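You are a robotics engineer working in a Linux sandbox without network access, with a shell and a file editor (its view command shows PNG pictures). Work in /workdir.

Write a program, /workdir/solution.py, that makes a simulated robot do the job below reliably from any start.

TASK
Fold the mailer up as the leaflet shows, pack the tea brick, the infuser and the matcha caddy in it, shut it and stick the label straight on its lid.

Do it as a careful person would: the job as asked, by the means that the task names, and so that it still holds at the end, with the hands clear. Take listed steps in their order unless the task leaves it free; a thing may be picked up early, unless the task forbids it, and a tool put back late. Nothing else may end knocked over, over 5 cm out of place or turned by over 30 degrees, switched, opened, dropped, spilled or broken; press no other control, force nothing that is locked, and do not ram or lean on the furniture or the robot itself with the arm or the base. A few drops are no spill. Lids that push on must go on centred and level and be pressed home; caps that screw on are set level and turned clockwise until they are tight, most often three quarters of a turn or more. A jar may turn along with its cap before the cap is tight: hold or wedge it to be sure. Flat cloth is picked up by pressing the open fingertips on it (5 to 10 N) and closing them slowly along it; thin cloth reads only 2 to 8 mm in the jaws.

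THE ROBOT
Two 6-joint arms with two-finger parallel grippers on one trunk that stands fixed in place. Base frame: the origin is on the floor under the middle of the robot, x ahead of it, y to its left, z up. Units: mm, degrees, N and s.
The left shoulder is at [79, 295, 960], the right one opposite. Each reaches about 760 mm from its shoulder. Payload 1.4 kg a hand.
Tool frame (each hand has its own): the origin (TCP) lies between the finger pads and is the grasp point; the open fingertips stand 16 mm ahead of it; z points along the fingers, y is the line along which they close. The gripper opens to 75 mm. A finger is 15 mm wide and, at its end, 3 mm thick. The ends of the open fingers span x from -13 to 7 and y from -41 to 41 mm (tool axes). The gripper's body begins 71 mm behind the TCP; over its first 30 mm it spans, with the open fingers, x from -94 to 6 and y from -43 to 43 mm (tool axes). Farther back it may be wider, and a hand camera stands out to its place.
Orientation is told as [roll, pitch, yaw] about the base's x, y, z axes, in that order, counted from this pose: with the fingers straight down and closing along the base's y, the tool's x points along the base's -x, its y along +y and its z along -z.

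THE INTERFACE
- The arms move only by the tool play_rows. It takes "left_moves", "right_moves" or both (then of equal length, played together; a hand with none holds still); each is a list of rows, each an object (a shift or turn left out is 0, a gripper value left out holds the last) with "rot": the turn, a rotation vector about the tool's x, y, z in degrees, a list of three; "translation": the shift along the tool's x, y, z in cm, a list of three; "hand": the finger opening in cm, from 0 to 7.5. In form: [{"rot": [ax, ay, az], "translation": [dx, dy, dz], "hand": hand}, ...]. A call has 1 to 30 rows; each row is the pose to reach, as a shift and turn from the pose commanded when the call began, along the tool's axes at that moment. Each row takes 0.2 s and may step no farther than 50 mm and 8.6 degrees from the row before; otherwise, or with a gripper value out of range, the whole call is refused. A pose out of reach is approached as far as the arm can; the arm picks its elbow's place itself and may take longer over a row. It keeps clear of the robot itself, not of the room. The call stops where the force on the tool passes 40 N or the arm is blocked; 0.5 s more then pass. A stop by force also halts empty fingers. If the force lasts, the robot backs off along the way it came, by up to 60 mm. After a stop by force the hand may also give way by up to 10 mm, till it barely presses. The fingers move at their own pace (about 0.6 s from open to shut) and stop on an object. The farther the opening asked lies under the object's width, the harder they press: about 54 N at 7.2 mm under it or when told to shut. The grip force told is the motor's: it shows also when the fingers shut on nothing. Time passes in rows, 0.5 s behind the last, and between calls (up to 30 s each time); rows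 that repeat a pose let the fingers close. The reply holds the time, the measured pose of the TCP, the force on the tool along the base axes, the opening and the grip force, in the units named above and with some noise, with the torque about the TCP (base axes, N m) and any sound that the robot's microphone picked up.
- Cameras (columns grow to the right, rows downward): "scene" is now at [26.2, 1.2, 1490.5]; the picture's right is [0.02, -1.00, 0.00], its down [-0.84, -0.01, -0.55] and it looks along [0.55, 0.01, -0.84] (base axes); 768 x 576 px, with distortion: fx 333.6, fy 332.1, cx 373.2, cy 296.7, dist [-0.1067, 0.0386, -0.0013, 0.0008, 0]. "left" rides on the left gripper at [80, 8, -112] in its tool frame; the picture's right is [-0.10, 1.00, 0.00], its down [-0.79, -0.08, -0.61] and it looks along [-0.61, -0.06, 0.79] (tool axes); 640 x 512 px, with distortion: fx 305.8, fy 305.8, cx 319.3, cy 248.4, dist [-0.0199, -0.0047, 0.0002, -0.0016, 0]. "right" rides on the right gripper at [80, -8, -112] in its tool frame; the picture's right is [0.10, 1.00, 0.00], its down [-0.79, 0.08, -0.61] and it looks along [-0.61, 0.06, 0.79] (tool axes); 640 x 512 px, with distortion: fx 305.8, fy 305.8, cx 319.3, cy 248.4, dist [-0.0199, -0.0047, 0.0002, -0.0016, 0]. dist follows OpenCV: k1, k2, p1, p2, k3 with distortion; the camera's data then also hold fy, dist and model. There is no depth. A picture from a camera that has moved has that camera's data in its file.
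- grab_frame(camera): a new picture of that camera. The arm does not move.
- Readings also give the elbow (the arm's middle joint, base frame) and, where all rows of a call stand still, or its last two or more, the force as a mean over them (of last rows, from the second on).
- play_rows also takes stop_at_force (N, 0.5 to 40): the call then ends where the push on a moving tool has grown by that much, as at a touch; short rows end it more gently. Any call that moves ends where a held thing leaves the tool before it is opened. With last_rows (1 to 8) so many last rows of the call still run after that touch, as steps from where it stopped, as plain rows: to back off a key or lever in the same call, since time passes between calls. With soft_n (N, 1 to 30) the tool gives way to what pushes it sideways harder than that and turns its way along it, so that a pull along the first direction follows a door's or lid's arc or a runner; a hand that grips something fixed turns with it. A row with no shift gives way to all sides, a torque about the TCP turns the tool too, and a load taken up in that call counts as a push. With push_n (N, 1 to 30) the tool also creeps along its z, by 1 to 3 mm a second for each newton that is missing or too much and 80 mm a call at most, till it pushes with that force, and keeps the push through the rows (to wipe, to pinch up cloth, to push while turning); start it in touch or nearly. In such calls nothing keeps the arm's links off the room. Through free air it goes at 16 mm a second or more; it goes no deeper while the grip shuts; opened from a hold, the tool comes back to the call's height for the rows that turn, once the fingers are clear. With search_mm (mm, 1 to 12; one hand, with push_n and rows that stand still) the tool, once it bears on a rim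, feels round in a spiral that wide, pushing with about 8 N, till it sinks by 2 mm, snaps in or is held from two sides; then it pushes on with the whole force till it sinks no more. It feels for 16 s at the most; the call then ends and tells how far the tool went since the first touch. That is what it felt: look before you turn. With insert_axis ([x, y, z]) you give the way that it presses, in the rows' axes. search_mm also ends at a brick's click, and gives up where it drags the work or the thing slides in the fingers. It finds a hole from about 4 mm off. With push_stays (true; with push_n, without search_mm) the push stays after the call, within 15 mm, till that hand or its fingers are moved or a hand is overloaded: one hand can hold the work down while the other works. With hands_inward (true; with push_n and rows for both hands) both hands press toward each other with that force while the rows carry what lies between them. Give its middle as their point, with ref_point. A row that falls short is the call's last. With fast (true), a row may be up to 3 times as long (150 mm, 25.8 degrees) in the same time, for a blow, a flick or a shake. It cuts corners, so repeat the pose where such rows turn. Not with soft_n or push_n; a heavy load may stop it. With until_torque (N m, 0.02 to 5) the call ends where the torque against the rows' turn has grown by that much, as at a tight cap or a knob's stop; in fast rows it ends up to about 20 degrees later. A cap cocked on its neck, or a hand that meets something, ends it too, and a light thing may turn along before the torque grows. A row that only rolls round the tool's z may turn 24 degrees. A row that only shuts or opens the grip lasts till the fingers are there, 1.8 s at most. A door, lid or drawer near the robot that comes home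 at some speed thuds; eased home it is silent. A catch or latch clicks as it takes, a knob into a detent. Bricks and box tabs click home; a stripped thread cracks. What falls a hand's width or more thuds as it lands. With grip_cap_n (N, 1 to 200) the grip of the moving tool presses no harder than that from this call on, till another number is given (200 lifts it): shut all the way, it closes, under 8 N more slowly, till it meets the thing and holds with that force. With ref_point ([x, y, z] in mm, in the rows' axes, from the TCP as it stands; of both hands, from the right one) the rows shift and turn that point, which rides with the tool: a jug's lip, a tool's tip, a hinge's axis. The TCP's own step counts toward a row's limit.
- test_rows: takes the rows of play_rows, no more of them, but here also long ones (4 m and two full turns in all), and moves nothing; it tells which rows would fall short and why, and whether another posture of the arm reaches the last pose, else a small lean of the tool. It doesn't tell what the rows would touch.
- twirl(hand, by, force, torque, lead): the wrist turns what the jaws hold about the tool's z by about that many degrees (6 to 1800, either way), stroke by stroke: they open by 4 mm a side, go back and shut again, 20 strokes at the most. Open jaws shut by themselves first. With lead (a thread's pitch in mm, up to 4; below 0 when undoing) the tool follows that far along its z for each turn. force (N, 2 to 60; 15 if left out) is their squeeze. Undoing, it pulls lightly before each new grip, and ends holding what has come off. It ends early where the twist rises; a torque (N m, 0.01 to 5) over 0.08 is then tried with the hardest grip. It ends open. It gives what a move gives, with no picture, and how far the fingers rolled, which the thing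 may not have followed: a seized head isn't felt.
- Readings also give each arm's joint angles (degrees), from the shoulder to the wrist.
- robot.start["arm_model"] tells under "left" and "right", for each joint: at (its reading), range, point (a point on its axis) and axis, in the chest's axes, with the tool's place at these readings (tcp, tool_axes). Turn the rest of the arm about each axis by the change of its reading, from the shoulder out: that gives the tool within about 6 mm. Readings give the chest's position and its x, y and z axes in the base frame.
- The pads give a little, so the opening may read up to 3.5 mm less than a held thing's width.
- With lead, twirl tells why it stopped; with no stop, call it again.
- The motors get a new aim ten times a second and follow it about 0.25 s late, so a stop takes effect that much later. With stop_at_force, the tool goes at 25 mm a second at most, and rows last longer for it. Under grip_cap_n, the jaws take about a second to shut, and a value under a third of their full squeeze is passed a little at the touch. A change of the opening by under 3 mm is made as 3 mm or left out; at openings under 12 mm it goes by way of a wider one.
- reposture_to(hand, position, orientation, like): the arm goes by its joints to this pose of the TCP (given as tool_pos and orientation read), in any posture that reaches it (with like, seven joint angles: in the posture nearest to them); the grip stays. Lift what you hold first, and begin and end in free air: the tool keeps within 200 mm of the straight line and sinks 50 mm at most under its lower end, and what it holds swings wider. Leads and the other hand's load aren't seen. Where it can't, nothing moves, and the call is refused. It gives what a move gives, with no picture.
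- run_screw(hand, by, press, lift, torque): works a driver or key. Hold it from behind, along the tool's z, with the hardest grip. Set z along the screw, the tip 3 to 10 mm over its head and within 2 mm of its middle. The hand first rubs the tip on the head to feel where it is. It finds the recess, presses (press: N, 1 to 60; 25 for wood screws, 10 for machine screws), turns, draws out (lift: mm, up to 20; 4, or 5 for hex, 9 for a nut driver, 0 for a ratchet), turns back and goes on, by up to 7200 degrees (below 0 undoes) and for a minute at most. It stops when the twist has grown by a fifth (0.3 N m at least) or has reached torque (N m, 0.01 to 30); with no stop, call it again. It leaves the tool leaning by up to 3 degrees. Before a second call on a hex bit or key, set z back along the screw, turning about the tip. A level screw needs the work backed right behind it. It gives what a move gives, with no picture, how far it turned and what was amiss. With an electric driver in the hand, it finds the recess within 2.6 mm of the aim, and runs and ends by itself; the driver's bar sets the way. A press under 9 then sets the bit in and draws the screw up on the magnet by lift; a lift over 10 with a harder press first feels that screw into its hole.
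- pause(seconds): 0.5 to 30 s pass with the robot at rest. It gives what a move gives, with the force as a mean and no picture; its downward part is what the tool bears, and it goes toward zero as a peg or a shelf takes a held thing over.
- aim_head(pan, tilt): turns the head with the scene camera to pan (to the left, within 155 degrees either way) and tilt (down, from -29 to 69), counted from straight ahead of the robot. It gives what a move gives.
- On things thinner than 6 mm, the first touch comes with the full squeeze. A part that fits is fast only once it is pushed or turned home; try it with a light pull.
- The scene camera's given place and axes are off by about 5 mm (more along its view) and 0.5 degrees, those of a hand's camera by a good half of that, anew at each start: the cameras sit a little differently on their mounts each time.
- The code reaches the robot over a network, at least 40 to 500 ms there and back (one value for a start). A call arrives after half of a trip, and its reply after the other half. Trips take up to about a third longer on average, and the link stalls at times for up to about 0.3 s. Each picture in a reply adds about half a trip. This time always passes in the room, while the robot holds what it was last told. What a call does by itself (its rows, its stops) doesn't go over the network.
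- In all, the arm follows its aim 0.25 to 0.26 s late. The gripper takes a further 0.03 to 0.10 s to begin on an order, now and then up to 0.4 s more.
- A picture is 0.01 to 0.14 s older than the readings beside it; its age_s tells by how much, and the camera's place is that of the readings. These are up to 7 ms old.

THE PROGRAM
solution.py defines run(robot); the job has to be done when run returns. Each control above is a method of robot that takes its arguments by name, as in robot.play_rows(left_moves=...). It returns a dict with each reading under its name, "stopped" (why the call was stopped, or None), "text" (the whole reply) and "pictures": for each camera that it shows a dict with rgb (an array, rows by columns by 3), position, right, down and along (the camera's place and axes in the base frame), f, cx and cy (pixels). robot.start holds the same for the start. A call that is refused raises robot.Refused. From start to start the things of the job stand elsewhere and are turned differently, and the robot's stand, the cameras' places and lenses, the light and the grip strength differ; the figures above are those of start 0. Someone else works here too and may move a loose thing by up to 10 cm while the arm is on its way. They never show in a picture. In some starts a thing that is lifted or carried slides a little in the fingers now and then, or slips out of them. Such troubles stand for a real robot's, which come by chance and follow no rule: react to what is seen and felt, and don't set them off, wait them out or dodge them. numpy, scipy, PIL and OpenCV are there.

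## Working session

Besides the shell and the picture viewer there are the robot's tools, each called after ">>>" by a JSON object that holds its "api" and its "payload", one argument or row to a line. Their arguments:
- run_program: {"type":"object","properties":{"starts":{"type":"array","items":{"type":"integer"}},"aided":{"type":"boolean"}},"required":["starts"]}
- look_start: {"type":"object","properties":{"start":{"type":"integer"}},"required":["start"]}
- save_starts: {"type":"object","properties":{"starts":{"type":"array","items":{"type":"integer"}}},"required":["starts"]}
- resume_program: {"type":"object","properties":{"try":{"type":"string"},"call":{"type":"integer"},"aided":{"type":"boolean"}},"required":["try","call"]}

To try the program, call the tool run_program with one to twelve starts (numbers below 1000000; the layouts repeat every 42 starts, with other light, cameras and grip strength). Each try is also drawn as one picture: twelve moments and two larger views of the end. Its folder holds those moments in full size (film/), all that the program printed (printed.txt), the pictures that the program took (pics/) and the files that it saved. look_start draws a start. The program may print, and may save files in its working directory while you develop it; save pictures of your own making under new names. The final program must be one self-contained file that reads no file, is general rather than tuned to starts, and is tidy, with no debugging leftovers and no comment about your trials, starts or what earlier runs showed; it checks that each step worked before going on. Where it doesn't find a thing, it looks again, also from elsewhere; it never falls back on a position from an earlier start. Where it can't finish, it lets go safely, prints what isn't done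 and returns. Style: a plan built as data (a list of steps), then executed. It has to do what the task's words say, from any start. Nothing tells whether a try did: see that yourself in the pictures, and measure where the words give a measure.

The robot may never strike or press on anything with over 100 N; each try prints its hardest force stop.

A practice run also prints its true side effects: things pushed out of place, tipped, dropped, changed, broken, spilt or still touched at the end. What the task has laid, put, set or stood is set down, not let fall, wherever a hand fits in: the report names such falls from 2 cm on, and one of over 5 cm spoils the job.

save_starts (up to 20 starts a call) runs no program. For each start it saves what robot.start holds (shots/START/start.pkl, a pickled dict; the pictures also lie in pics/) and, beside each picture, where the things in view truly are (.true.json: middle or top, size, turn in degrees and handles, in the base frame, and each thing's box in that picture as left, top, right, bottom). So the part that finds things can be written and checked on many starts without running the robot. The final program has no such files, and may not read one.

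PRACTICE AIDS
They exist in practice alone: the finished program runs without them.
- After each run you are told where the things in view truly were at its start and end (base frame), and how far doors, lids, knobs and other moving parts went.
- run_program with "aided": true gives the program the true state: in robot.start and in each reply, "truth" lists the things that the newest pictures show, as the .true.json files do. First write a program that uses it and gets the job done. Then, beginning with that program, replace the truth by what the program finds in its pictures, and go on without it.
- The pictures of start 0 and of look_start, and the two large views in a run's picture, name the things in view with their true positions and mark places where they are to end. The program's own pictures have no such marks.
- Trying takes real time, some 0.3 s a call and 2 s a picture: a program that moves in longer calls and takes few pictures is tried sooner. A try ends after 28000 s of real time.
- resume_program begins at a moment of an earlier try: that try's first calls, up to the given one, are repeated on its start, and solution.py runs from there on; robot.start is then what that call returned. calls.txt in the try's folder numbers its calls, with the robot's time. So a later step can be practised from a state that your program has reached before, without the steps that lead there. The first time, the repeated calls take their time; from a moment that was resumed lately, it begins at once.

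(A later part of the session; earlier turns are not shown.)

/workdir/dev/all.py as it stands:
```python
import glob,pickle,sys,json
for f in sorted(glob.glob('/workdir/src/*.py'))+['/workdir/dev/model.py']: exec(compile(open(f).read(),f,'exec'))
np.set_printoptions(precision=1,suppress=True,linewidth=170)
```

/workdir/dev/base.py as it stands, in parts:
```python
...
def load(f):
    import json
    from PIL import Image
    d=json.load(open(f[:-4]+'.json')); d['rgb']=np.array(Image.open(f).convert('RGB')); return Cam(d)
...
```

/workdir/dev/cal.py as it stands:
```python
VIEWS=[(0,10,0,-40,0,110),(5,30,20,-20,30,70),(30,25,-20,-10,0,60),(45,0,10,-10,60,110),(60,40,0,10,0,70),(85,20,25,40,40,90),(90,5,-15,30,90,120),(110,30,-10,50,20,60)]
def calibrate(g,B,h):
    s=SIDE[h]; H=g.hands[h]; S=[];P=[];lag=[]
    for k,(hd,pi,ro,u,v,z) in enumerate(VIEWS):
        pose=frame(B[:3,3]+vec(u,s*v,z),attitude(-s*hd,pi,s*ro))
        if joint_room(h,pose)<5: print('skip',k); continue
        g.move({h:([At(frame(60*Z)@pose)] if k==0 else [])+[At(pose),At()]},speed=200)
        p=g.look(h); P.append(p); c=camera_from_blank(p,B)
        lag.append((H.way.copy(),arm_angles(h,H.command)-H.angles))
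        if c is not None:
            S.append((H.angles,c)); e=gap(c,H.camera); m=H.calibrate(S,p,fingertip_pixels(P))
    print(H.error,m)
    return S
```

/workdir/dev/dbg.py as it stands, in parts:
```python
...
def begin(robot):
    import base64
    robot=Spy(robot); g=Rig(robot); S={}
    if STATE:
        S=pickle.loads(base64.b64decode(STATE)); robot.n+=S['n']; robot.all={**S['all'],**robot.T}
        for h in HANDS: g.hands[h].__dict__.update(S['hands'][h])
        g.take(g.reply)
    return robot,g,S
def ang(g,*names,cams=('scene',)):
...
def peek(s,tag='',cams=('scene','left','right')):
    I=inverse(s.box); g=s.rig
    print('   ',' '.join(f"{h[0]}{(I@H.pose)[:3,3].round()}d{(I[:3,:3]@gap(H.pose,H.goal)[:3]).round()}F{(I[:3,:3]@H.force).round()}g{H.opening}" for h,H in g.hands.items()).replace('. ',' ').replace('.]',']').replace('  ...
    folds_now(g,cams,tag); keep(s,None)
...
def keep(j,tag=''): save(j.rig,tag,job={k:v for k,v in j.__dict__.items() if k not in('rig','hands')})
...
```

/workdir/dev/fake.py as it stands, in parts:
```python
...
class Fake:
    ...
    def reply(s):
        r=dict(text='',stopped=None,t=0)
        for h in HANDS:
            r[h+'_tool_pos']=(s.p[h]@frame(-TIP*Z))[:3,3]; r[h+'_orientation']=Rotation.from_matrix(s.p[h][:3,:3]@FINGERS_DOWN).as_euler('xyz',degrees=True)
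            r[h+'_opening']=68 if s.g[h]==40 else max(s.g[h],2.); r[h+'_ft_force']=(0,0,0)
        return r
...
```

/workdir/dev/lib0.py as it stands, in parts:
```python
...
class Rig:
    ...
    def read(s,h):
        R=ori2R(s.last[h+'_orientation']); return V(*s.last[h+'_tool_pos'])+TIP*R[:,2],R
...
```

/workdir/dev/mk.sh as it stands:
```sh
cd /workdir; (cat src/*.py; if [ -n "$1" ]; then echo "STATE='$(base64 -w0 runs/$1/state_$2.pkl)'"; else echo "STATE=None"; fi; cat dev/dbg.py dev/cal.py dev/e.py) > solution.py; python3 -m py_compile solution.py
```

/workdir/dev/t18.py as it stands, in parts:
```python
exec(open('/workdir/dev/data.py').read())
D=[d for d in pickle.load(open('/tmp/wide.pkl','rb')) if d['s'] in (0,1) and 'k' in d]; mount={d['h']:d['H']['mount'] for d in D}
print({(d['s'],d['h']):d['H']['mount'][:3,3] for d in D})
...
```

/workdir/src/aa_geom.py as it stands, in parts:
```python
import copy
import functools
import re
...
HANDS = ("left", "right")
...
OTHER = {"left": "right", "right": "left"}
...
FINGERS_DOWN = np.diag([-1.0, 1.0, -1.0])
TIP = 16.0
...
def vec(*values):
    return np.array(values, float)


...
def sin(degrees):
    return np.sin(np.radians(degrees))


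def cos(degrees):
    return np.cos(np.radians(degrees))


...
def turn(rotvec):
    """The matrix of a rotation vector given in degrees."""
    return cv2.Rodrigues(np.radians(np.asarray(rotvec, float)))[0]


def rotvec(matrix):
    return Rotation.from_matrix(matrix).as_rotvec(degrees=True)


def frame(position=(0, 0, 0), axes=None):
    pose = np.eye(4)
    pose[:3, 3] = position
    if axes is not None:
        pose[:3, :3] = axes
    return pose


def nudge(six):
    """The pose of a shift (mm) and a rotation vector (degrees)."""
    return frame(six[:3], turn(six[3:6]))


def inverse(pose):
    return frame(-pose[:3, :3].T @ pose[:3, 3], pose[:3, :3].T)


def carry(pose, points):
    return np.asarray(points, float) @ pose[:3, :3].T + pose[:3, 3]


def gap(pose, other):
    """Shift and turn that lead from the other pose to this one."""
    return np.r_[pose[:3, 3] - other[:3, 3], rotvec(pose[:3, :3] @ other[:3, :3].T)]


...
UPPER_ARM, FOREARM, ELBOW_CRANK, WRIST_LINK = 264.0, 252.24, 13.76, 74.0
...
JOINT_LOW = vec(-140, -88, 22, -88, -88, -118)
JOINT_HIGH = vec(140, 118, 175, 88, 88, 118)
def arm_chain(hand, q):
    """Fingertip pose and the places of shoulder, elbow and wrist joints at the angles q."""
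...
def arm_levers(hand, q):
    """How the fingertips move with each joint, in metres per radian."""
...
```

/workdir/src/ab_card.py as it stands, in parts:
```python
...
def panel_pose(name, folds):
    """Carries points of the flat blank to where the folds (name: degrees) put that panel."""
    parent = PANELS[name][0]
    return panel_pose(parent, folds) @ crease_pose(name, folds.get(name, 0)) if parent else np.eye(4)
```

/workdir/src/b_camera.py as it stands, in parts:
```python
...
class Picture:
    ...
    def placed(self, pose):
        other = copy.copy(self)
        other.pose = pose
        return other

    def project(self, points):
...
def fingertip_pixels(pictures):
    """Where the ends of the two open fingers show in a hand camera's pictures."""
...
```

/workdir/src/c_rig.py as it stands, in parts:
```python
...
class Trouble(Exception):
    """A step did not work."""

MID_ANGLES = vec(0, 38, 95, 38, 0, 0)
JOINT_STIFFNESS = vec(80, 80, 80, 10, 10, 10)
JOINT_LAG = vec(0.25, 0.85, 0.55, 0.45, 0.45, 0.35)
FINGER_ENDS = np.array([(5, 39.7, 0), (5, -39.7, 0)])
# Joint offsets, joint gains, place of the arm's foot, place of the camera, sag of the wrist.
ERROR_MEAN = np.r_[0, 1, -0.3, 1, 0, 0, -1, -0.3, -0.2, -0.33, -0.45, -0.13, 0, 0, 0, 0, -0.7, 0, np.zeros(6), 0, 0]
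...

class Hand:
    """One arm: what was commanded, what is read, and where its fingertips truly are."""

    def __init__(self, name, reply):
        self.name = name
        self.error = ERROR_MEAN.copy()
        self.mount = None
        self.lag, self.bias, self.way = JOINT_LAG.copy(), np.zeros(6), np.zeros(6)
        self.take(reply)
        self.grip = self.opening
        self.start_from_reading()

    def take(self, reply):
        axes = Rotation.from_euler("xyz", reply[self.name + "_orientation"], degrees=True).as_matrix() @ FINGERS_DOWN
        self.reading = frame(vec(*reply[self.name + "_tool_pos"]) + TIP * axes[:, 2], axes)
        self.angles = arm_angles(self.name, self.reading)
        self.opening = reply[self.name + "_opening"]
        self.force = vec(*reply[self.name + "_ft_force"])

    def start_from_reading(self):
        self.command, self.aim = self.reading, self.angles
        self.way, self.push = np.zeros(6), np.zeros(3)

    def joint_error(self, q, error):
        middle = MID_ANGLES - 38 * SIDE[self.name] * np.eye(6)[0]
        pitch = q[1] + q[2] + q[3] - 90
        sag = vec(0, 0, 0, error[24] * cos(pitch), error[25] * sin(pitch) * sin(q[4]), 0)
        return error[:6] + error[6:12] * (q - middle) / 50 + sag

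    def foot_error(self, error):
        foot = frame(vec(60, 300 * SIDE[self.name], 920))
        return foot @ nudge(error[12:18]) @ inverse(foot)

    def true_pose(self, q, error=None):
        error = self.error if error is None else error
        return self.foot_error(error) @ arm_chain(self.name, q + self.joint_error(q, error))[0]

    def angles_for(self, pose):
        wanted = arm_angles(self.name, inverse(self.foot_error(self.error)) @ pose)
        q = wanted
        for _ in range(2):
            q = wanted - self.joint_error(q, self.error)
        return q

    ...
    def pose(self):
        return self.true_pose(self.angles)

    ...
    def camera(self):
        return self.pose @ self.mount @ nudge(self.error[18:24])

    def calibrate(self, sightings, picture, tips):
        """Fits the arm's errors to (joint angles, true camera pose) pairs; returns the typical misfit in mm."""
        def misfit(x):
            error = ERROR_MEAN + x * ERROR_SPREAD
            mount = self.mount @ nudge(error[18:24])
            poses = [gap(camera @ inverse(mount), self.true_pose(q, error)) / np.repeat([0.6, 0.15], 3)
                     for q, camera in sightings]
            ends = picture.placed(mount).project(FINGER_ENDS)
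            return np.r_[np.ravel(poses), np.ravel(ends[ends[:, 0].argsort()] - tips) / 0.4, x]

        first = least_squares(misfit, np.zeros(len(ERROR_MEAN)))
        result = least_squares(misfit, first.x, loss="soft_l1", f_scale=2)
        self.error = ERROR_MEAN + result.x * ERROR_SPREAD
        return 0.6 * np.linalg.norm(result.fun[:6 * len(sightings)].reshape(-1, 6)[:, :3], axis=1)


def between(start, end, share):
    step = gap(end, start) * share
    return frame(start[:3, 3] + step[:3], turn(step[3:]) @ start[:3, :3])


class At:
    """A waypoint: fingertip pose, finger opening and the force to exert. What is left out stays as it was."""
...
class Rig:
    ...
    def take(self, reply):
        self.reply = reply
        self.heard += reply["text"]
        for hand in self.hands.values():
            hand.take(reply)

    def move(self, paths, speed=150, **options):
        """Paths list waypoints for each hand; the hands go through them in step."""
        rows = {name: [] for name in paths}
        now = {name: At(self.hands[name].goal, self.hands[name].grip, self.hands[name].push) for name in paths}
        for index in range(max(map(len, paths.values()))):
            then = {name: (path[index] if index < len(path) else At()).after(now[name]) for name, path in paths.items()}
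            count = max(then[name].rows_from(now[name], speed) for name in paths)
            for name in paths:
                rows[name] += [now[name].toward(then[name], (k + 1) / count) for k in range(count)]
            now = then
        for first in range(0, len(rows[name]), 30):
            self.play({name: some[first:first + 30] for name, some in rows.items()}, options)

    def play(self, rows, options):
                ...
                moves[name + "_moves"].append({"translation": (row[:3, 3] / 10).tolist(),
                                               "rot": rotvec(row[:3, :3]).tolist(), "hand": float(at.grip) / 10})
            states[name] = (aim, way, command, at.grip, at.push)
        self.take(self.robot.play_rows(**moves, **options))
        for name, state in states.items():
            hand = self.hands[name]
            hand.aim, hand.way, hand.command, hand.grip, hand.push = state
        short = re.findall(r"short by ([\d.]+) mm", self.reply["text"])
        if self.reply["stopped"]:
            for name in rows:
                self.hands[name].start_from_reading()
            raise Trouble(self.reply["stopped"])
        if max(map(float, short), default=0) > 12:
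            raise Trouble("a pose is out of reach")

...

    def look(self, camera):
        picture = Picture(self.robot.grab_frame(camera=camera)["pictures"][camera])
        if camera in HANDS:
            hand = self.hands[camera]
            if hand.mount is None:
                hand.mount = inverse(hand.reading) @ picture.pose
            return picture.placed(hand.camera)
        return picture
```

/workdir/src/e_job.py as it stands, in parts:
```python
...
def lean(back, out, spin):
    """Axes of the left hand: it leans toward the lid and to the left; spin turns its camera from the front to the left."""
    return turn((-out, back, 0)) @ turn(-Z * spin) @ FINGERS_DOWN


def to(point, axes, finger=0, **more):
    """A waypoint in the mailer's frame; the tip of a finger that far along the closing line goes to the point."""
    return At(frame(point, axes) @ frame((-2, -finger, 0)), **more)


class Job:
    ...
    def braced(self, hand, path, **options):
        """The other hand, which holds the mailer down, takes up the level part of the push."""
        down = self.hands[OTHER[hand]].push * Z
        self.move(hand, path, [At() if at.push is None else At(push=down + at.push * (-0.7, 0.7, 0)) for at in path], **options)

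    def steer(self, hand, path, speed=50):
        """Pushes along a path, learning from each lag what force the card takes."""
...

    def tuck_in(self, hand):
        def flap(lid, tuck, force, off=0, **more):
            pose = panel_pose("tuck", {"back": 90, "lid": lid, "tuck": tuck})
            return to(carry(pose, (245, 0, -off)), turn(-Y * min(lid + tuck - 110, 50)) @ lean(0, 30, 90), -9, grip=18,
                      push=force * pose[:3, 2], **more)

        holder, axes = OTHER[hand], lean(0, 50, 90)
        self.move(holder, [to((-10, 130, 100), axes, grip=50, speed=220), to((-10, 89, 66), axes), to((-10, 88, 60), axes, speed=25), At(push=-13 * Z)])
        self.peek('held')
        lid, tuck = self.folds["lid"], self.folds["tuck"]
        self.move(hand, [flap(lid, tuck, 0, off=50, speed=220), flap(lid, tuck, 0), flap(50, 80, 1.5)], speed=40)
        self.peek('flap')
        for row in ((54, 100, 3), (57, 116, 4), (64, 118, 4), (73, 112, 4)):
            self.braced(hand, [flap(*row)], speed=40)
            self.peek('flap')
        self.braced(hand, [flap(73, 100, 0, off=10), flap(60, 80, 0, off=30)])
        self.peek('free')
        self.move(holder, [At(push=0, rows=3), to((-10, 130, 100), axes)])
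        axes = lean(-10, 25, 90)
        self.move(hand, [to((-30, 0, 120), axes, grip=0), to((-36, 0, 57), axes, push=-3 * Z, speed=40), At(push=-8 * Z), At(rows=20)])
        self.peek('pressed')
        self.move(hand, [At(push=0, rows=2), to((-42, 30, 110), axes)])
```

```bash
cd /workdir && python3 - <<'E'
s=open('src/c_rig.py').read()
a=s.index('MID_ANGLES'); b=s.index('JOINT_STIFFNESS')
s=s[:a]+s[b:]
a=s.index('# Joint offsets'); b=s.index('class Hand')
s=s[:a]+'''JOINT_PLAY = vec(0.11, 0.02, 0, 0, 0, 0.05)
# An arm's errors: joint offsets, sag of joints 2 to 5, pose of the arm's foot, pose of the camera.
ERROR_MEAN = np.r_[0, 0.2, 0.6, 0.5, 0, 0, 0.25, 0.15, 0.33, 0.85, 5, 0, -2.5, 0.15, -1.25, 0, 0, 0, 0, 0, -0.2, 0]
ERROR_SPREAD = np.r_[0.7, 0.8, 0.8, 3, 2, 2, 0.06, 0.15, 0.1, 0.15, 12, 5, 3, 0.25, 0.35, 0.05, [2.5] * 3, [0.3] * 3]


'''+s[b:]
a=s.index('    def joint_error'); b=s.index('    def foot_error')
s=s[:a]+'''    @staticmethod
    def joint_error(q, error):
        pitch = q[1] + q[2] + q[3] - 90
        wrist = cos(pitch) * (1.1 + 0.53 * cos(q[4]))
        elbow = wrist + 5.43 * sin(q[1] + q[2] - ELBOW_CRANK)
        weights = vec(elbow + 8.4 * sin(q[1]), elbow, wrist, -0.53 * sin(q[4]) * sin(pitch))
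        return error[:6] + np.r_[0, error[6:10] * weights, 0]

'''+s[b:]
s=s.replace('error[12:18]','error[10:16]').replace('error[18:24]','error[16:]')
s=s.replace('return self.true_pose(self.angles)','return self.true_pose(self.angles - JOINT_PLAY * self.way)')
s=s.replace('self.grip = self.opening','self.grip = min(self.opening, 75)')
open('src/c_rig.py','w').write(s)
E
cat > dev/t20.py <<'E'
exec(open('/workdir/dev/data.py').read())
D=pickle.load(open('/tmp/wide.pkl','rb')); S={}
for d in D:
    if 'k' in d and d['sh']>.5: S.setdefault((d['s'],d['h']),{})[d['k']]=d
for (s,h),L in S.items():
    H=Hand.__new__(Hand); H.name=h; H.mount=list(L.values())[0]['H']['mount']
    for k,d in L.items():
        q=d['H']['angles']-JOINT_PLAY*d['H']['way']
        def cam(x): e=ERROR_MEAN+x*ERROR_SPREAD; return gap(inverse(d['cam2'])@H.true_pose(q,e)@H.mount@nudge(e[16:]),np.eye(4))
        d['f']=cam; n=len(ERROR_MEAN); d['y']=cam(np.zeros(n)); d['X']=np.column_stack([(cam(.1*w)-d['y'])/.1 for w in np.eye(n)])
        t=H.true_pose(q,ERROR_MEAN); d['T']=np.column_stack([gap(H.true_pose(q,ERROR_MEAN+.1*w*ERROR_SPREAD),t)[:3]/.1 for w in np.eye(n)])
        d['W']=np.linalg.inv(2*d['u']+np.diag(np.repeat([.4,.08],3)**2))
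    class P(Picture):
        def __init__(s,d): s.__dict__.update(d)
    ps=[P(d['p']) for d in L.values()]; tips=fingertip_pixels(ps)
    def tp(x): e=ps[0].placed(H.mount@nudge((ERROR_MEAN+x*ERROR_SPREAD)[16:])).project(FINGER_ENDS); return np.ravel(e[e[:,0].argsort()]-tips)
    y=tp(np.zeros(n)); L['t']=dict(y=y,X=np.column_stack([(tp(.1*w)-y)/.1 for w in np.eye(n)]),W=np.eye(4)/.5**2)
def solve(L,ks):
    ks=[k for k in ks if k in L]; w=np.ones(len(ks))
    for _ in range(6):
        A=np.eye(n)+sum(c*L[k]['X'].T@L[k]['W']@L[k]['X'] for c,k in zip(w,ks)); x=-np.linalg.solve(A,sum(c*L[k]['X'].T@L[k]['W']@L[k]['y'] for c,k in zip(w,ks)))
        w=np.array([1/(1+(e:=L[k]['y']+L[k]['X']@x)@L[k]['W']@e/20) for k in ks])
    return x,np.linalg.inv(A)
full={k:solve(L,list(L))[0] for k,L in S.items()}
for k,L in S.items():
    x=solve(L,[a for a in L if a!='t'])[0]; print(k,'tip residual',L['t']['y']+L['t']['X']@x,(x*ERROR_SPREAD)[16:19],(full[k]*ERROR_SPREAD)[16:19])
def cost(ks):
    a=[];b=[]
    for key,L in S.items():
        x,C=solve(L,ks+['t']); T=[d['T'] for d in L.values() if 'T' in d]; a.append(np.sqrt(np.mean([np.trace(t@C@t.T) for t in T]))); b.append(max(np.linalg.norm(t@(x-full[key])) for t in T))
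    return np.mean(a[2:]),np.array(b)
cur=[]; print(cost(cur))
for it in range(11):
    k=min((k for k in range(28) if k not in cur),key=lambda k:cost(cur+[k])[0]); cur.append(k); print(k,cost(cur),[round(float(L[k]['sh']),2) for L in S.values() if k in L])
E
python3 dev/t20.py
```

```text
(0, 'left') tip residual [-0.6  0.6  0.2  0.1] [ 2.1  2.2 -1.7] [ 1.9  2.4 -1.9]
(0, 'right') tip residual [-2.7 -1.1 -1.3 -0.8] [ 2.4 -1.  -1.6] [ 1.4 -1.4 -1.7]
(1, 'left') tip residual [ 0.1  0.1  0.2 -0.7] [ 3.4  0.2 -3.4] [ 3.2  0.1 -3.3]
(1, 'right') tip residual [-1.2 -0.7 -0.8 -1.2] [ 1.2 -0.7  0.9] [ 0.5 -1.1  1. ]
(np.float64(23.15849628623631), array([35.2, 33.9, 25.4, 28.7]))
3 (np.float64(2.8607208109914), array([ 9. , 33.9,  7.1,  6.3])) [0.86, 0.89, 0.92]
16 (np.float64(1.8171105748109946), array([6.4, 6.4, 2.5, 4. ])) [0.78, 0.85, 0.77, 0.84]
9 (np.float64(1.3532938103864467), array([2.2, 6. , 1.8, 5. ])) [0.82, 0.91, 0.81, 0.84]
20 (np.float64(1.0571599011138817), array([1.2, 4.7, 1.3, 1.1])) [0.8, 0.89, 0.8, 0.83]
12 (np.float64(0.9120381545412499), array([0.8, 3.4, 0.8, 0.9])) [0.66, 0.83, 0.61, 0.65]
6 (np.float64(0.8108424516429036), array([0.8, 3.4, 0.7, 1.2])) [0.95, 0.95]
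0 (np.float64(0.7441311397540018), array([0.8, 3.4, 0.6, 1.2])) [0.92, 0.89, 0.84]
18 (np.float64(0.704195725497272), array([0.6, 3.7, 0.6, 1.1])) [0.79, 0.89, 0.91, 0.9]
24 (np.float64(0.671378358886138), array([0.5, 2.4, 0.7, 1. ])) [0.78, 1.0, 0.88, 0.9]
11 (np.float64(0.6434667259755505), array([0.7, 1.1, 0.6, 0.8])) [0.76, 0.88, 0.78, 0.86]
13 (np.float64(0.6174013652953467), array([0.7, 0.8, 0.7, 0.8])) [0.69, 0.85, 0.63, 0.67]
```

```bash
cd /workdir && cat >> dev/t20.py <<'E'
print('ERR1=',{h:(ERROR_MEAN+full[1,h]*ERROR_SPREAD).round(3).tolist() for h in HANDS})
E
python3 dev/t20.py | tail -1 > /tmp/err1.txt; cat /tmp/err1.txt; python3 - <<'E'
s=open('dev/dbg.py').read()
s=s.replace("        g.take(g.reply)\n","        for h,H in g.hands.items():\n            if len(H.error)!=len(ERROR_MEAN): H.error=np.array(ERR1[h])\n        g.take(g.reply)\n")
s=open('/tmp/err1.txt').read()+s
open('dev/dbg.py','w').write(s)
s=open('src/c_rig.py').read()
a=s.index('    def calibrate'); b=s.index('def between')
s=s[:a]+'''    def calibrate(self, sightings, picture, tips):
        """Fits the arm's errors to sightings (joint angles, camera pose, its covariance); returns the misfit of each."""
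        floor = np.diag(np.repeat([0.4, 0.08], 3)**2)
        weights = [np.linalg.cholesky(np.linalg.inv(2 * scatter + floor)).T for _, _, scatter in sightings]

        def misfit(x):
            error = ERROR_MEAN + x * ERROR_SPREAD
            mount = self.mount @ nudge(error[16:])
            poses = [weight @ gap(inverse(camera) @ self.true_pose(q, error) @ mount, np.eye(4))
                     for weight, (q, camera, _) in zip(weights, sightings)]
            ends = picture.placed(mount).project(FINGER_ENDS)
            return np.r_[np.ravel(poses), np.ravel(ends[ends[:, 0].argsort()] - tips) / 0.6, x]

        first = least_squares(misfit, np.zeros(len(ERROR_MEAN)))
        result = least_squares(misfit, first.x, loss="soft_l1", f_scale=2)
        self.error = ERROR_MEAN + result.x * ERROR_SPREAD
        return np.linalg.norm(result.fun[:6 * len(sightings)].reshape(-1, 6), axis=1)


'''+s[b:]
s=s.replace('''        if self.reply["stopped"]:
            for name in rows:
                self.hands[name].start_from_reading()
            raise Trouble(self.reply["stopped"])
''','''        if self.reply["stopped"] or short:
            for name in rows:
                self.hands[name].start_from_reading()
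        if self.reply["stopped"]:
            raise Trouble(self.reply["stopped"])
''') if 0 else s
open('src/c_rig.py','w').write(s)
E
grep -n "NOTE" -B3 -A3 runs/053_start1/log.txt | head -60; sed -n 85,92p runs/063_start5/calls.txt
```

```text
ERR1= {'left': [-0.643, -0.209, 0.253, 4.136, 0.979, 0.707, 0.066, 0.04, 0.381, 0.902, 20.619, 0.362, -4.257, 0.152, -0.913, -0.003, 3.247, 0.094, -3.344, -0.48, 0.358, 0.2], 'right': [-0.391, 0.743, -0.123, 0.686, -0.035, -1.309, 0.033, 0.075, 0.299, 0.863, 2.963, 3.491, -1.448, 0.076, -1.316, -0.002, 0.474, -1.109, 0.969, -0.426, -0.11, -0.348]}
9-133 under f=90 b=86 lfe=88 lbe=88 lo=9 lt=6 li=5 rfe=-13 (399, -35, 742, 2, 0)
10-    l[-5 81 25]d[ 3 -4 4]F[-5 4 4]g31.5 r[-56 -36 20]d[-3 -3 -3]F[-1 -2 16]g2.2
11-135 rolled f=89 b=86 lfe=89 lbe=90 lo=89 lt=98 li=50 lw=9 rfe=-13 (399, -36, 741, 2, 0)
12:   NOTE 137 ["left hand out of reach, approached as far as the arm can: row 1 (row 1: the arm can't take that pose from this posture; short by 0.0 mm and 3.0 degrees)"]
13-138 loose [89.2, 86.2, 90.2, 74.7, 105.5] tab [86.9  2.3] hand [-4.5 88.2 25.5] [ 0.9 -0.5  0.1] 9.4 8.7
14:   NOTE 139 ['heard: click, click']
15-140 slid [89.2, 88.0, 89.6, 82.0, 98.4] tab [87.   1.5] hand [-5.4 88.8 12.1] [-2.   0.2 15. ] 9.4 9.6
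16-144 free [89.4, 88.0, 89.5, 81.8, 97.4] tab [85.8  1.5] hand [-15.   94.3  74.3] [ 0.8 -0.5 -2.7] 0.0 37.2
17-146 pressed [89.4, 88.1, 90.4, 81.9, 97.3] tab [85.8  1.4] hand [-9.5 89.3 56.8] [-2.4  2.  17. ] 0.0 37.1
--
29-168 under f=89 b=89 lo=90 lt=82 li=97 rfe=88 rbe=90 ro=9 rt=5 ri=4 (400, 62, 743, -1, 1)
30-    l[-55 32 21]d[-3 -1 -2]F[-1 0 20]g2.0 r[ -5 -81 24]d[4 4 3]F[-4 -4 3]g31.5
31-170 rolled f=89 b=89 lo=90 lt=82 li=97 rfe=89 rbe=89 ro=89 rt=98 ri=52 (400, 62, 742, -1, 1)
32:   NOTE 172 ["right hand out of reach, approached as far as the arm can: row 1 (row 1: the arm can't take that pose from this posture; short by 0.0 mm and 3.0 degrees)"]
33-173 loose [87.9, 88.9, 90.3, 72.4, 107.8] tab [-87.    2.5] hand [ -3.9 -89.2  24.4] [ 0.1 -0.7  0.7] 8.5 53.9
34:   NOTE 174 ['heard: click, click']
35-175 slid [87.9, 88.9, 89.6, 81.4, 99.0] tab [-87.    1.6] hand [ -4.4 -90.   15.4] [-0.7  0.3 15.7] 9.5 10.1
36-179 free [88.9, 90.0, 89.5, 81.1, 98.0] tab [-85.7   1.6] hand [-11.9 -95.4  77. ] [-0.7 -0.1 -1.9] 0.0 37.1
37-181 pressed [87.9, 89.4, 90.4, 81.2, 98.0] tab [-85.8   1.5] hand [ -7.7 -90.6  57.7] [-2.3 -1.3 16.6] 0.0 36.6
85 139.6 s play_rows
86 139.6 s grab_frame
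87 143.1 s play_rows
88 143.2 s grab_frame
89 144.1 s play_rows
90 144.9 s play_rows
91 145.7 s play_rows
92 146.6 s play_rows
```

```bash
cd /workdir && python3 - <<'E'
s=open('src/c_rig.py').read()
s=s.replace("0.25, 0.15, 0.33, 0.85, 5, 0, -2.5, 0.15, -1.25, 0, 0, 0, 0, 0, -0.2, 0]","0.05, 0.03, 0.33, 0.85, 5, 0, -2.5, 0.15, -1.25, 0, 0, 0, 0, -0.25, 0, 0]").replace("0.06, 0.15, 0.1, 0.15,","0.015, 0.03, 0.1, 0.15,")
a=s.index("        for first in range(0, len(rows[name]), 30):"); b=s.index("    def look(self")
s=s[:a]+'''        done, shortfalls = 0, 0
        while done < len(rows[name]):
            played, short = self.play({name: some[done:done + 30] for name, some in rows.items()}, options)
            done, shortfalls = done + played, shortfalls + short
            if shortfalls > 2:
                raise Trouble("a pose is out of reach")

    def play(self, rows, options):
        """Returns how many rows were played, and whether the last of them fell short."""
        states = {name: list(self.hands[name].follow(some)) for name, some in rows.items()}
        moves = {}
        for name, some in states.items():
            origin = inverse(self.hands[name].command @ frame(-TIP * Z))
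            steps = [(origin @ command @ frame(-TIP * Z), grip) for _, _, command, grip, _ in some]
            moves[name + "_moves"] = [{"translation": (step[:3, 3] / 10).tolist(), "rot": rotvec(step[:3, :3]).tolist(),
                                       "hand": float(grip) / 10} for step, grip in steps]
        reply = self.take(self.robot.play_rows(**moves, **options))
        short = {name: int(row) for name, row in re.findall(r"(left|right) hand out of reach.*?rows? (\\d+)", reply["text"])}
        played = min(short.values(), default=len(some))
        for name, some in states.items():
            hand = self.hands[name]
            hand.aim, hand.way, hand.command, hand.grip, hand.push = some[played - 1]
            if reply["stopped"] or name in short:
                hand.start_from_reading()
                with contextlib.suppress(self.robot.Refused):
                    self.swing(name, hand.goal)
        if reply["stopped"]:
            raise Trouble(reply["stopped"])
        return played, bool(short)

    def swing(self, name, pose):
        """Goes through free air by the joints. That also tells the commanded pose anew."""
        hand = self.hands[name]
        q = hand.angles_for(pose)
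        way = np.clip(hand.way + (q - hand.aim) / 0.15, -1, 1)
        command = arm_chain(name, q + JOINT_LAG * way)[0]
        euler = Rotation.from_matrix(command[:3, :3] @ FINGERS_DOWN).as_euler("xyz", degrees=True)
        self.take(self.robot.reposture_to(hand=name, position=carry(command, -TIP * Z).tolist(), orientation=euler.tolist(),
                                          like=np.insert(q, 2, 0).tolist()))
        hand.aim, hand.way, hand.command, hand.push = q, way, command, np.zeros(3)

'''+s[b:]
s=s.replace('''            hand.take(reply)

    def move''','''            hand.take(reply)
        return reply

    def move''')
s=s.replace("        self.lag, self.bias, self.way = JOINT_LAG.copy(), np.zeros(6), np.zeros(6)\n","")
s=s.replace('''    def calibrate(self''','''    def follow(self, rows):
        """For each row: the joint angles, the way each joint last turned, the pose to command, grip and push."""
        aim, way, command = self.aim, self.way, self.command
        for at in rows:
            q = self.angles_for(at.pose)
            if (q < JOINT_LOW - 3).any() or (q > JOINT_HIGH + 3).any():
                raise Trouble(f"the {self.name} hand cannot reach {at.pose[:3, 3].round()}")
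            aim, way = q, np.clip(way + (q - aim) / 0.15, -1, 1)
            strain = np.degrees(arm_levers(self.name, q).T @ at.push / JOINT_STIFFNESS)
            strain /= max(1, np.abs(strain).max() / 13.5)
            led = arm_chain(self.name, np.clip(q + JOINT_LAG * way + strain, JOINT_LOW, JOINT_HIGH - 1))[0]
            size = (np.linalg.norm(gap(led, command).reshape(2, 3), axis=1) / (47, 8.5)).max()
            command = led if size <= 1 else between(command, led, 1 / size)
            yield aim, way, command, at.grip, at.push

    def calibrate(self''')
open('src/c_rig.py','w').write(s)
s=open('src/aa_geom.py').read()
open('src/aa_geom.py','w').write(s.replace("import copy\n","import contextlib\nimport copy\n"))
E
python3 dev/t20.py | tail -9 > /tmp/o.txt; head -8 /tmp/o.txt;  (tail -1 /tmp/o.txt; tail -n +2 dev/dbg.py) > /tmp/d.py; mv /tmp/d.py dev/dbg.py
cat > dev/e.py <<'E'
def go(j):
    j.tuck_in('left'); j.locate(); keep(j,'shut'); j.peek()
E
sh dev/mk.sh 061_start1 301
```

```text
12 (np.float64(0.9701757749266368), array([1.3, 1.4, 1.3, 1.8])) [0.66, 0.83, 0.61, 0.65]
18 (np.float64(0.8540456928189233), array([1.1, 1. , 1.1, 1.1])) [0.79, 0.89, 0.91, 0.9]
2 (np.float64(0.7751340771500783), array([0.9, 1. , 1. , 1. ])) [0.87, 0.8, 0.82]
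6 (np.float64(0.7232638867666883), array([0.9, 1. , 0.6, 1.1])) [0.95, 0.95]
20 (np.float64(0.6771104935303733), array([0.5, 0.8, 0.5, 0.6])) [0.8, 0.89, 0.8, 0.83]
13 (np.float64(0.6490923688932717), array([0.6, 0.8, 0.5, 0.6])) [0.69, 0.85, 0.63, 0.67]
14 (np.float64(0.6226664634356579), array([0.5, 0.8, 0.6, 0.7])) [0.7, 0.81, 0.78, 0.75]
0 (np.float64(0.599412578129378), array([0.6, 0.8, 0.6, 0.7])) [0.92, 0.89, 0.84]
```

>>> {"api": "resume_program", "payload": {
  "try": "061_start1",
  "call": 301,
  "aided": true
}}

```text
start 1: the program ran to its end; ended at 559 s after 40 calls; force stops 0; side effects: none; picture: runs/064_start1/film.png
truly, at the start (base frame, mm): mailer middle [392.0, -33.0, 741.0], turned -89.0 degrees; tea brick middle [466.0, 345.0, 755.0], turned -75.0 degrees; mailer inside top [396.0, -33.0, 743.0], turned -89.0 degrees; infuser middle [546.0, 365.0, 757.0], turned -79.0 degrees; matcha caddy middle [386.0, 338.0, 757.0], turned -79.0 degrees; label middle [458.0, -340.0, 815.0], turned -92.0 degrees; label feeder middle [498.0, -341.0, 777.0], turned -92.0 degrees; mailer right inner wall middle [396.0, -215.0, 741.0], turned to 0.0 degrees (shut 90.0, open 0.0); mailer right wall top middle [395.0, -185.0, 741.0], turned to 0.0 degrees (shut 90.0, open 0.0); order tray middle [470.0, 349.0, 744.0], turned -79.0 degrees; mailer right front ear middle [313.0, -149.0, 741.0], turned to -0.0 degrees (shut 90.0, open 0.0); mailer right outer wall middle [395.0, -154.0, 741.0], turned to -0.0 degrees (shut 90.0, open 0.0); mailer right back ear middle [476.0, -146.0, 741.0], turned to 0.0 degrees (shut 90.0, open 0.0); mailer front wall middle [309.0, -35.0, 741.0], turned to 0.0 degrees (shut 90.0, open 0.0)
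truly, at the end (base frame, mm): mailer middle [424.0, 37.0, 741.0], turned -100.0 degrees; tea brick middle [427.0, -12.0, 752.0], turned -8.0 degrees; mailer inside top [428.0, 37.0, 743.0], turned -100.0 degrees; infuser middle [417.0, 36.0, 754.0], turned 170.0 degrees; matcha caddy middle [431.0, 91.0, 754.0], turned 112.0 degrees; label middle [458.0, -340.0, 815.0], turned -92.0 degrees; label feeder middle [498.0, -341.0, 777.0], turned -92.0 degrees; order tray middle [470.0, 349.0, 744.0], turned -79.0 degrees; mailer left lid wing middle [443.0, 119.0, 826.0], turned to 86.3 degrees (shut 90.0, open 0.0); mailer left wall top middle [439.0, 126.0, 797.0], turned to 82.0 degrees (shut 90.0, open 0.0); mailer left front ear middle [408.0, 131.0, 768.0], turned to 89.5 degrees (shut 90.0, open 0.0); mailer left outer wall middle [440.0, 129.0, 769.0], turned to 89.5 degrees (shut 90.0, open 0.0); mailer left inner wall middle [439.0, 122.0, 770.0], turned to 97.2 degrees (shut 90.0, open 0.0); mailer right lid wing middle [414.0, -46.0, 826.0], turned to 86.3 degrees (shut 90.0, open 0.0); mailer right wall top middle [408.0, -52.0, 797.0], turned to 81.3 degrees (shut 90.0, open 0.0); mailer tuck flap middle [387.0, 44.0, 875.0], turned to 59.1 degrees (shut 90.0, open 0.0)
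truly, parts that move: mailer right inner wall turns from 90 (shut) to 0 (open) degrees: 0 at the start, 0 to 97.9 on the way, 97.9 at the end; mailer right wall top turns from 90 (shut) to 0 (open) degrees: 0 at the start, 0 to 81.3 on the way, 81.3 at the end; mailer right front ear turns from 90 (shut) to 0 (open) degrees: -0 at the start, -0 to -0 on the way, -0 at the end; mailer right outer wall turns from 90 (shut) to 0 (open) degrees: -0 at the start, -0 to 89.6 on the way, 89.5 at the end; mailer right back ear turns from 90 (shut) to 0 (open) degrees: 0 at the start, 0 to 0 on the way, 0 at the end; mailer front wall turns from 90 (shut) to 0 (open) degrees: 0 at the start, 0 to 89.5 on the way, 89.5 at the end; mailer left lid wing turns from 90 (shut) to 0 (open) degrees: 85.3 at the start, 85.3 to 88.1 on the way, 86.3 at the end; mailer left wall top turns from 90 (shut) to 0 (open) degrees: 82 at the start, 82 to 82 on the way, 82 at the end
```

```bash
cd /workdir && sh dev/l
```

```text
== runs/064_start1
    l[ 4 294 151]d[-2 -1 0]F[ 0 -0 -2]g56.1 r[-11 -91 57]d[-1 -4 -4]F[ 1 -1 16]g49.5
305 held f=89 b=91 l=34 t=60 lt=82 lw=85 ro=90 rt=81 ri=98 rw=85 (388, 33, 741, 3, 0)
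    l[-50  1 113]d[-10  3 -1]F[ 0 -2 4]g17.9 r[-11 -91 57]d[-1 -4 -5]F[ 2 -1 15]g49.5
309 flap f=89 b=90 l=55 t=72 lfe=90 lo=90 lt=82 li=97 lw=88 ro=90 rt=81 ri=98 rw=88 (389, 33, 741, 3, 0)
    l[-35  8 102]d[ 4 10 -0]F[-2 1 6]g18.0 r[-12 -90 57]d[-2 -3 -5]F[-0 -2 15]g49.6
313 flap f=89 b=89 l=59 t=80 lt=82 lw=88 ro=90 rt=81 ri=98 rw=88 (401, 36, 741, -4, 0)
    l[-25 10 101]d[10 12 5]F[-3 1 6]g18.0 r[-14 -89 56]d[-4 -2 -5]F[ 0 -1 14]g49.6
317 flap f=89 b=89 l=58 t=86 lo=90 lt=82 li=97 lw=88 ro=90 rt=81 ri=98 rw=88 (410, 37, 741, -9, 0)
    l[-22 10 98]d[15 11 14]F[-3 3 7]g18.2 r[-14 -89 56]d[-4 -2 -5]F[ 1 -1 15]g49.6
321 flap f=89 b=89 l=60 t=88 lt=82 li=97 lw=88 ro=90 rt=81 ri=98 rw=88 (414, 37, 741, -11, 0)
    l[-27 11 83]d[15 13 15]F[-3 3 7]g18.0 r[-15 -89 56]d[-4 -2 -5]F[-0 -1 15]g49.6
325 flap f=90 b=89 l=68 t=86 lo=90 lt=82 li=97 lw=88 ro=90 rt=81 ri=98 rw=88 (415, 37, 741, -11, 0)
    l[-73 -3 115]d[-2 -1 0]F[-2 1 -2]g18.0 r[ -9 -90 56]d[ 1 -3 -5]F[-1 -1 13]g49.5
329 free f=90 b=90 l=43 t=60 lt=82 li=97 lw=87 ro=90 rt=81 ri=98 rw=87 (415, 37, 741, -11, 0)
    l[-60 25 30]d[-24 27 -28]F[-1 -1 2]g0.0 r[ -11 -129 103]d[-1 -1 2]F[ 1 1 -1]g49.5
335 pressed f=90 b=90 l=44 t=61 lfe=90 lt=82 li=97 ro=90 rt=81 ri=98 rw=87 (423, 38, 741, -10, 0)
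338 locate f=89 b=91 l=39 t=59 lfe=90 lo=90 lt=82 li=97 lw=86 rt=81 rw=86 (424, 37, 741, -10, 0)
SAVED 338 shut t=559 real=108
    l[-94 271 149]d[-1 -2 -1]F[-2 -1 -1]g0.0 r[ 15 -339 150]d[ 0 1 -0]F[-2 1 -3]g49.5
341  f=89 b=91 l=39 t=59 lfe=90 lo=90 lt=82 li=97 lw=86 rt=81 rw=86 (424, 37, 741, -10, 0)
```

```bash
cd /workdir && python3 - <<'E'
s=open('src/e_job.py').read()
a=s.index("    def tuck_in")
s=s[:a]+'''    def tuck_in(self, hand):
        def flap(lid, tuck, force, off=0, **more):
            pose = panel_pose("tuck", {"back": 90, "lid": lid, "tuck": tuck})
            return to(carry(pose, (246, -35, -off)), turn(-Y * min(lid + tuck - 110, 40)) @ lean(0, 30, 90), -9, grip=18,
                      push=force * pose[:3, 2], **more)

        holder, axes = OTHER[hand], lean(-3, 50, 0)
        self.move(holder, [to((80, 140, 90), axes, grip=0, speed=220), to((72, 25, 20), axes), to((64, 22, 2), axes, speed=30), At(push=-10 * Z)])
        self.peek('held')
        lid, tuck = self.folds["lid"], self.folds["tuck"]
        self.move(hand, [flap(lid, tuck, 0, off=50, speed=220), flap(lid, tuck, 0), flap(46, 75, 1.5)], speed=40)
        self.peek('flap')
        self.steer(hand, [flap(*row) for row in ((50, 100, 4), (55, 118, 5), (64, 120, 5), (73, 114, 5))], speed=40)
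        self.peek('flap')
        self.braced(hand, [flap(73, 100, 0, off=10), flap(60, 80, 0, off=30)])
        self.peek('free')
        self.move(holder, [At(push=0, rows=3), to((72, 25, 20), axes), to((80, 140, 90), axes)])
        axes = lean(-10, 25, 90)
        self.move(hand, [to((-30, 0, 140), axes, grip=0), to((-22, 0, 90), axes), to((-30, 0, 57), axes, push=-3 * Z, speed=40), At(push=-8 * Z), At(rows=20)])
        self.peek('pressed')
        self.move(hand, [At(push=0, rows=2), to((-42, 30, 110), axes)])
'''
open('src/e_job.py','w').write(s)
E
sh dev/mk.sh 061_start1 301
```

```text
(no output)
```

>>> {"api": "resume_program", "payload": {
  "try": "061_start1",
  "call": 301,
  "aided": true
}}

```text
start 1: the program ran to its end; ended at 562 s after 36 calls; force stops 0; side effects: none; picture: runs/065_start1/film.png
truly, at the start (base frame, mm): mailer middle [392.0, -33.0, 741.0], turned -89.0 degrees; tea brick middle [466.0, 345.0, 755.0], turned -75.0 degrees; mailer inside top [396.0, -33.0, 743.0], turned -89.0 degrees; infuser middle [546.0, 365.0, 757.0], turned -79.0 degrees; matcha caddy middle [386.0, 338.0, 757.0], turned -79.0 degrees; label middle [458.0, -340.0, 815.0], turned -92.0 degrees; label feeder middle [498.0, -341.0, 777.0], turned -92.0 degrees; mailer right inner wall middle [396.0, -215.0, 741.0], turned to 0.0 degrees (shut 90.0, open 0.0); mailer right wall top middle [395.0, -185.0, 741.0], turned to 0.0 degrees (shut 90.0, open 0.0); order tray middle [470.0, 349.0, 744.0], turned -79.0 degrees; mailer right front ear middle [313.0, -149.0, 741.0], turned to -0.0 degrees (shut 90.0, open 0.0); mailer right outer wall middle [395.0, -154.0, 741.0], turned to -0.0 degrees (shut 90.0, open 0.0); mailer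 right back ear middle [476.0, -146.0, 741.0], turned to 0.0 degrees (shut 90.0, open 0.0); mailer front wall middle [309.0, -35.0, 741.0], turned to 0.0 degrees (shut 90.0, open 0.0)
truly, at the end (base frame, mm): mailer middle [401.0, 33.0, 741.0], turned -95.0 degrees; tea brick middle [410.0, -17.0, 752.0], turned -3.0 degrees; mailer inside top [405.0, 32.0, 743.0], turned -95.0 degrees; infuser middle [394.0, 30.0, 754.0], turned 176.0 degrees; matcha caddy middle [402.0, 87.0, 754.0], turned 118.0 degrees; label middle [458.0, -340.0, 815.0], turned -92.0 degrees; label feeder middle [498.0, -341.0, 777.0], turned -92.0 degrees; order tray middle [470.0, 349.0, 744.0], turned -79.0 degrees; mailer left lid wing middle [427.0, 121.0, 841.0], turned to 64.2 degrees (shut 90.0, open 0.0); mailer left wall top middle [408.0, 123.0, 797.0], turned to 82.0 degrees (shut 90.0, open 0.0); mailer left outer wall middle [408.0, 126.0, 769.0], turned to 89.5 degrees (shut 90.0, open 0.0); mailer left inner wall middle [408.0, 119.0, 770.0], turned to 97.2 degrees (shut 90.0, open 0.0); mailer left back ear middle [439.0, 120.0, 768.0], turned to 89.5 degrees (shut 90.0, open 0.0); mailer right lid wing middle [412.0, -59.0, 841.0], turned to 65.4 degrees (shut 90.0, open 0.0); mailer right wall top middle [393.0, -57.0, 797.0], turned to 81.3 degrees (shut 90.0, open 0.0); mailer right outer wall middle [393.0, -61.0, 769.0], turned to 89.5 degrees (shut 90.0, open 0.0)
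truly, parts that move: mailer right inner wall turns from 90 (shut) to 0 (open) degrees: 0 at the start, 0 to 97.9 on the way, 97.9 at the end; mailer right wall top turns from 90 (shut) to 0 (open) degrees: 0 at the start, 0 to 81.3 on the way, 81.3 at the end; mailer right front ear turns from 90 (shut) to 0 (open) degrees: -0 at the start, -0 to -0 on the way, -0 at the end; mailer right outer wall turns from 90 (shut) to 0 (open) degrees: -0 at the start, -0 to 89.5 on the way, 89.5 at the end; mailer right back ear turns from 90 (shut) to 0 (open) degrees: 0 at the start, 0 to 89.5 on the way, 89.5 at the end; mailer front wall turns from 90 (shut) to 0 (open) degrees: 0 at the start, 0 to 89.4 on the way, 89.4 at the end; mailer left lid wing turns from 90 (shut) to 0 (open) degrees: 85.3 at the start, 62.1 to 87.7 on the way, 64.2 at the end; mailer left wall top turns from 90 (shut) to 0 (open) degrees: 82 at the start, 82 to 82 on the way, 82 at the end
```

```bash
cd /workdir && sh dev/l
```

```text
== runs/065_start1
    l[ 4 295 151]d[-2 -1 0]F[ 0 -0 -2]g56.1 r[ 66 -25 -3]d[ 0 -3 -5]F[ 1 -2 13]g0.0
305 held f=89 b=91 l=34 lbe=90 lo=90 lt=82 li=97 ro=90 rt=81 ri=98 rw=85 (388, 32, 741, 3, 0)
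    l[-48 -34 122]d[-10  2  1]F[ 2 -2 4]g17.9 r[ 66 -26 -3]d[ 0 -4 -5]F[ 1 -2 12]g0.0
309 flap f=89 b=91 l=50 t=70 lbe=90 lo=90 lt=82 li=97 lw=88 ro=90 rt=81 ri=98 rw=88 (388, 32, 741, 3, 0)
      steer [ 6. -5.  3.] [ 3.5  0.  -2. ]
      steer [ 5. -5.  3.] [ 4.9 -1.1 -2.9]
      steer [ 5. -6.  3.] [ 6.3 -2.1 -3.7]
      steer [-27.   2. -30.] [ 9.7 -3.2 -1.3]
      steer [-26.   4. -30.] [ 7.4 -3.1 -2.2]
      steer [-17.   8. -19.] [ 5.  -2.7 -2.9]
      steer [-6. -4.  1.] [ 3.2 -1.8 -2.6]
      steer [-3. -1.  2.] [ 2.  -1.7 -1.9]
      steer [-0.  1.  0.] [ 1.1 -1.3 -1. ]
    l[-39 -38 66]d[ 0 -1 -0]F[ 1 -0 4]g18.0 r[ 66 -25 -3]d[ 0 -3 -5]F[ 3 -1 11]g0.0
321 flap f=89 b=90 l=20 t=72 lbe=90 lt=82 li=97 lw=62 ro=90 rt=81 ri=98 rw=64 (390, 32, 741, 1, 0)
    l[-76 -37 117]d[-3 -1 3]F[ 0 -0 -4]g18.0 r[ 66 -26 -3]d[ 0 -4 -5]F[ 0 -1 11]g0.0
325 free f=89 b=90 l=20 t=72 lbe=90 li=97 ro=90 rt=81 ri=98 rw=64 (385, 33, 741, -1, 0)
    l[-38  8 46]d[ -8  9 -11]F[ 0 -0 8]g0.0 r[ 82 -138  91]d[-0 2 1]F[ 1 1 -2]g0.0
331 pressed f=89 b=90 l=21 t=101 lfe=90 lo=90 lt=82 li=97 lw=64 rbe=90 rt=81 ri=98 rw=65 (400, 33, 741, -4, 0)
334 locate f=89 b=90 l=21 lfe=90 lo=90 lt=82 li=97 lw=64 ro=90 rt=81 rw=65 (401, 33, 741, -5, 0)
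SAVED 334 shut t=561 real=117
    l[-46 286 150]d[ 0 -0 -0]F[-4 -2 -2]g0.0 r[  8 -334 150]d[ 0 -1 0]F[4 0 0]g0.0
337  f=89 b=90 l=21 lfe=90 lbe=90 lo=90 lt=82 li=97 lw=64 ro=90 rt=81 rw=65 (401, 33, 741, -5, 0)
```

```bash
cd /workdir && python3 - <<'E'
s=open('src/e_job.py').read()
a=s.index("    def tuck_in")
s=s[:a]+'''    def tuck_in(self, hand):
        def flap(lid, tuck, off=0, **more):
            def point(lid, tuck):
                return carry(panel_pose("tuck", {"back": 90, "lid": lid, "tuck": tuck}), (250, -35, -2 - off))

            levers = np.degrees([point(lid + 1, tuck), point(lid, tuck + 1)] - point(lid, tuck))
            force = np.linalg.pinv(levers) @ (2.5 * vec(lid - 30, tuck - 60))
            return to(point(lid, tuck), lean(-35, 25, 90), grip=0, push=0 if off else force, **more)

        holder, axes = OTHER[hand], lean(-3, 50, 0)
        self.move(holder, [to((80, 140, 90), axes, grip=0, speed=220), to((72, 25, 20), axes), to((62, 22, 0), axes, speed=30), At(push=-10 * Z)])
        lid, tuck = self.folds["lid"], self.folds["tuck"]
        self.move(hand, [flap(lid, tuck, off=50, speed=220), flap(lid, tuck, off=2)], speed=40)
        self.peek('flap',('left','right'))
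        for row in ((42, 68), (46, 85), (47, 102), (50, 120), (62, 120), (73, 114)):
            self.braced(hand, [flap(*row)], speed=40)
            self.note(row, flap(*row).push)
            self.peek('flap',('left','right'))
        self.braced(hand, [flap(73, 100, off=10), flap(60, 80, off=30)])
        self.peek('free')
        self.move(holder, [At(push=0, rows=3), to((72, 25, 20), axes), to((80, 140, 90), axes)])
        axes = lean(-10, 25, 90)
        self.move(hand, [to((-30, 0, 140), axes, grip=0), to((-22, 0, 90), axes), to((-30, 0, 57), axes, push=-3 * Z, speed=40), At(push=-8 * Z), At(rows=20)])
        self.peek('pressed')
        self.move(hand, [At(push=0, rows=2), to((-42, 30, 110), axes)])
'''
open('src/e_job.py','w').write(s)
E
sh dev/mk.sh 061_start1 301
```

```text
(no output)
```

>>> {"api": "resume_program", "payload": {
  "try": "061_start1",
  "call": 301,
  "aided": true
}}

```text
start 1: the program ran to its end; ended at 560 s after 38 calls; force stops 0; side effects: none; picture: runs/066_start1/film.png
truly, at the start (base frame, mm): mailer middle [392.0, -33.0, 741.0], turned -89.0 degrees; tea brick middle [466.0, 345.0, 755.0], turned -75.0 degrees; mailer inside top [396.0, -33.0, 743.0], turned -89.0 degrees; infuser middle [546.0, 365.0, 757.0], turned -79.0 degrees; matcha caddy middle [386.0, 338.0, 757.0], turned -79.0 degrees; label middle [458.0, -340.0, 815.0], turned -92.0 degrees; label feeder middle [498.0, -341.0, 777.0], turned -92.0 degrees; mailer right inner wall middle [396.0, -215.0, 741.0], turned to 0.0 degrees (shut 90.0, open 0.0); mailer right wall top middle [395.0, -185.0, 741.0], turned to 0.0 degrees (shut 90.0, open 0.0); order tray middle [470.0, 349.0, 744.0], turned -79.0 degrees; mailer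 right front ear middle [313.0, -149.0, 741.0], turned to -0.0 degrees (shut 90.0, open 0.0); mailer right outer wall middle [395.0, -154.0, 741.0], turned to -0.0 degrees (shut 90.0, open 0.0); mailer right back ear middle [476.0, -146.0, 741.0], turned to 0.0 degrees (shut 90.0, open 0.0); mailer front wall middle [309.0, -35.0, 741.0], turned to 0.0 degrees (shut 90.0, open 0.0)
truly, at the end (base frame, mm): mailer middle [418.0, 37.0, 741.0], turned -92.0 degrees; tea brick middle [427.0, -11.0, 752.0], turned 0.0 degrees; mailer inside top [422.0, 37.0, 743.0], turned -92.0 degrees; infuser middle [410.0, 35.0, 754.0], turned 178.0 degrees; matcha caddy middle [417.0, 92.0, 754.0], turned 120.0 degrees; label middle [458.0, -340.0, 815.0], turned -92.0 degrees; label feeder middle [498.0, -341.0, 777.0], turned -92.0 degrees; order tray middle [470.0, 349.0, 744.0], turned -79.0 degrees; mailer left lid wing middle [432.0, 122.0, 835.0], turned to 80.5 degrees (shut 90.0, open 0.0); mailer left wall top middle [421.0, 127.0, 797.0], turned to 82.0 degrees (shut 90.0, open 0.0); mailer left outer wall middle [421.0, 131.0, 769.0], turned to 89.5 degrees (shut 90.0, open 0.0); mailer left inner wall middle [421.0, 124.0, 770.0], turned to 97.2 degrees (shut 90.0, open 0.0); mailer right lid wing middle [426.0, -48.0, 835.0], turned to 80.5 degrees (shut 90.0, open 0.0); mailer right wall top middle [415.0, -53.0, 797.0], turned to 81.3 degrees (shut 90.0, open 0.0); mailer right outer wall middle [415.0, -56.0, 769.0], turned to 89.5 degrees (shut 90.0, open 0.0); mailer tuck flap middle [397.0, 38.0, 890.0], turned to 63.8 degrees (shut 90.0, open 0.0)
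truly, parts that move: mailer right inner wall turns from 90 (shut) to 0 (open) degrees: 0 at the start, 0 to 97.9 on the way, 97.9 at the end; mailer right wall top turns from 90 (shut) to 0 (open) degrees: 0 at the start, 0 to 81.3 on the way, 81.3 at the end; mailer right front ear turns from 90 (shut) to 0 (open) degrees: -0 at the start, -0 to -0 on the way, -0 at the end; mailer right outer wall turns from 90 (shut) to 0 (open) degrees: -0 at the start, -0 to 89.5 on the way, 89.5 at the end; mailer right back ear turns from 90 (shut) to 0 (open) degrees: 0 at the start, 0 to 0 on the way, 0 at the end; mailer front wall turns from 90 (shut) to 0 (open) degrees: 0 at the start, 0 to 89.5 on the way, 89.5 at the end; mailer left lid wing turns from 90 (shut) to 0 (open) degrees: 85.3 at the start, 80.5 to 87.6 on the way, 80.5 at the end; mailer left wall top turns from 90 (shut) to 0 (open) degrees: 82 at the start, 82 to 82 on the way, 82 at the end
```

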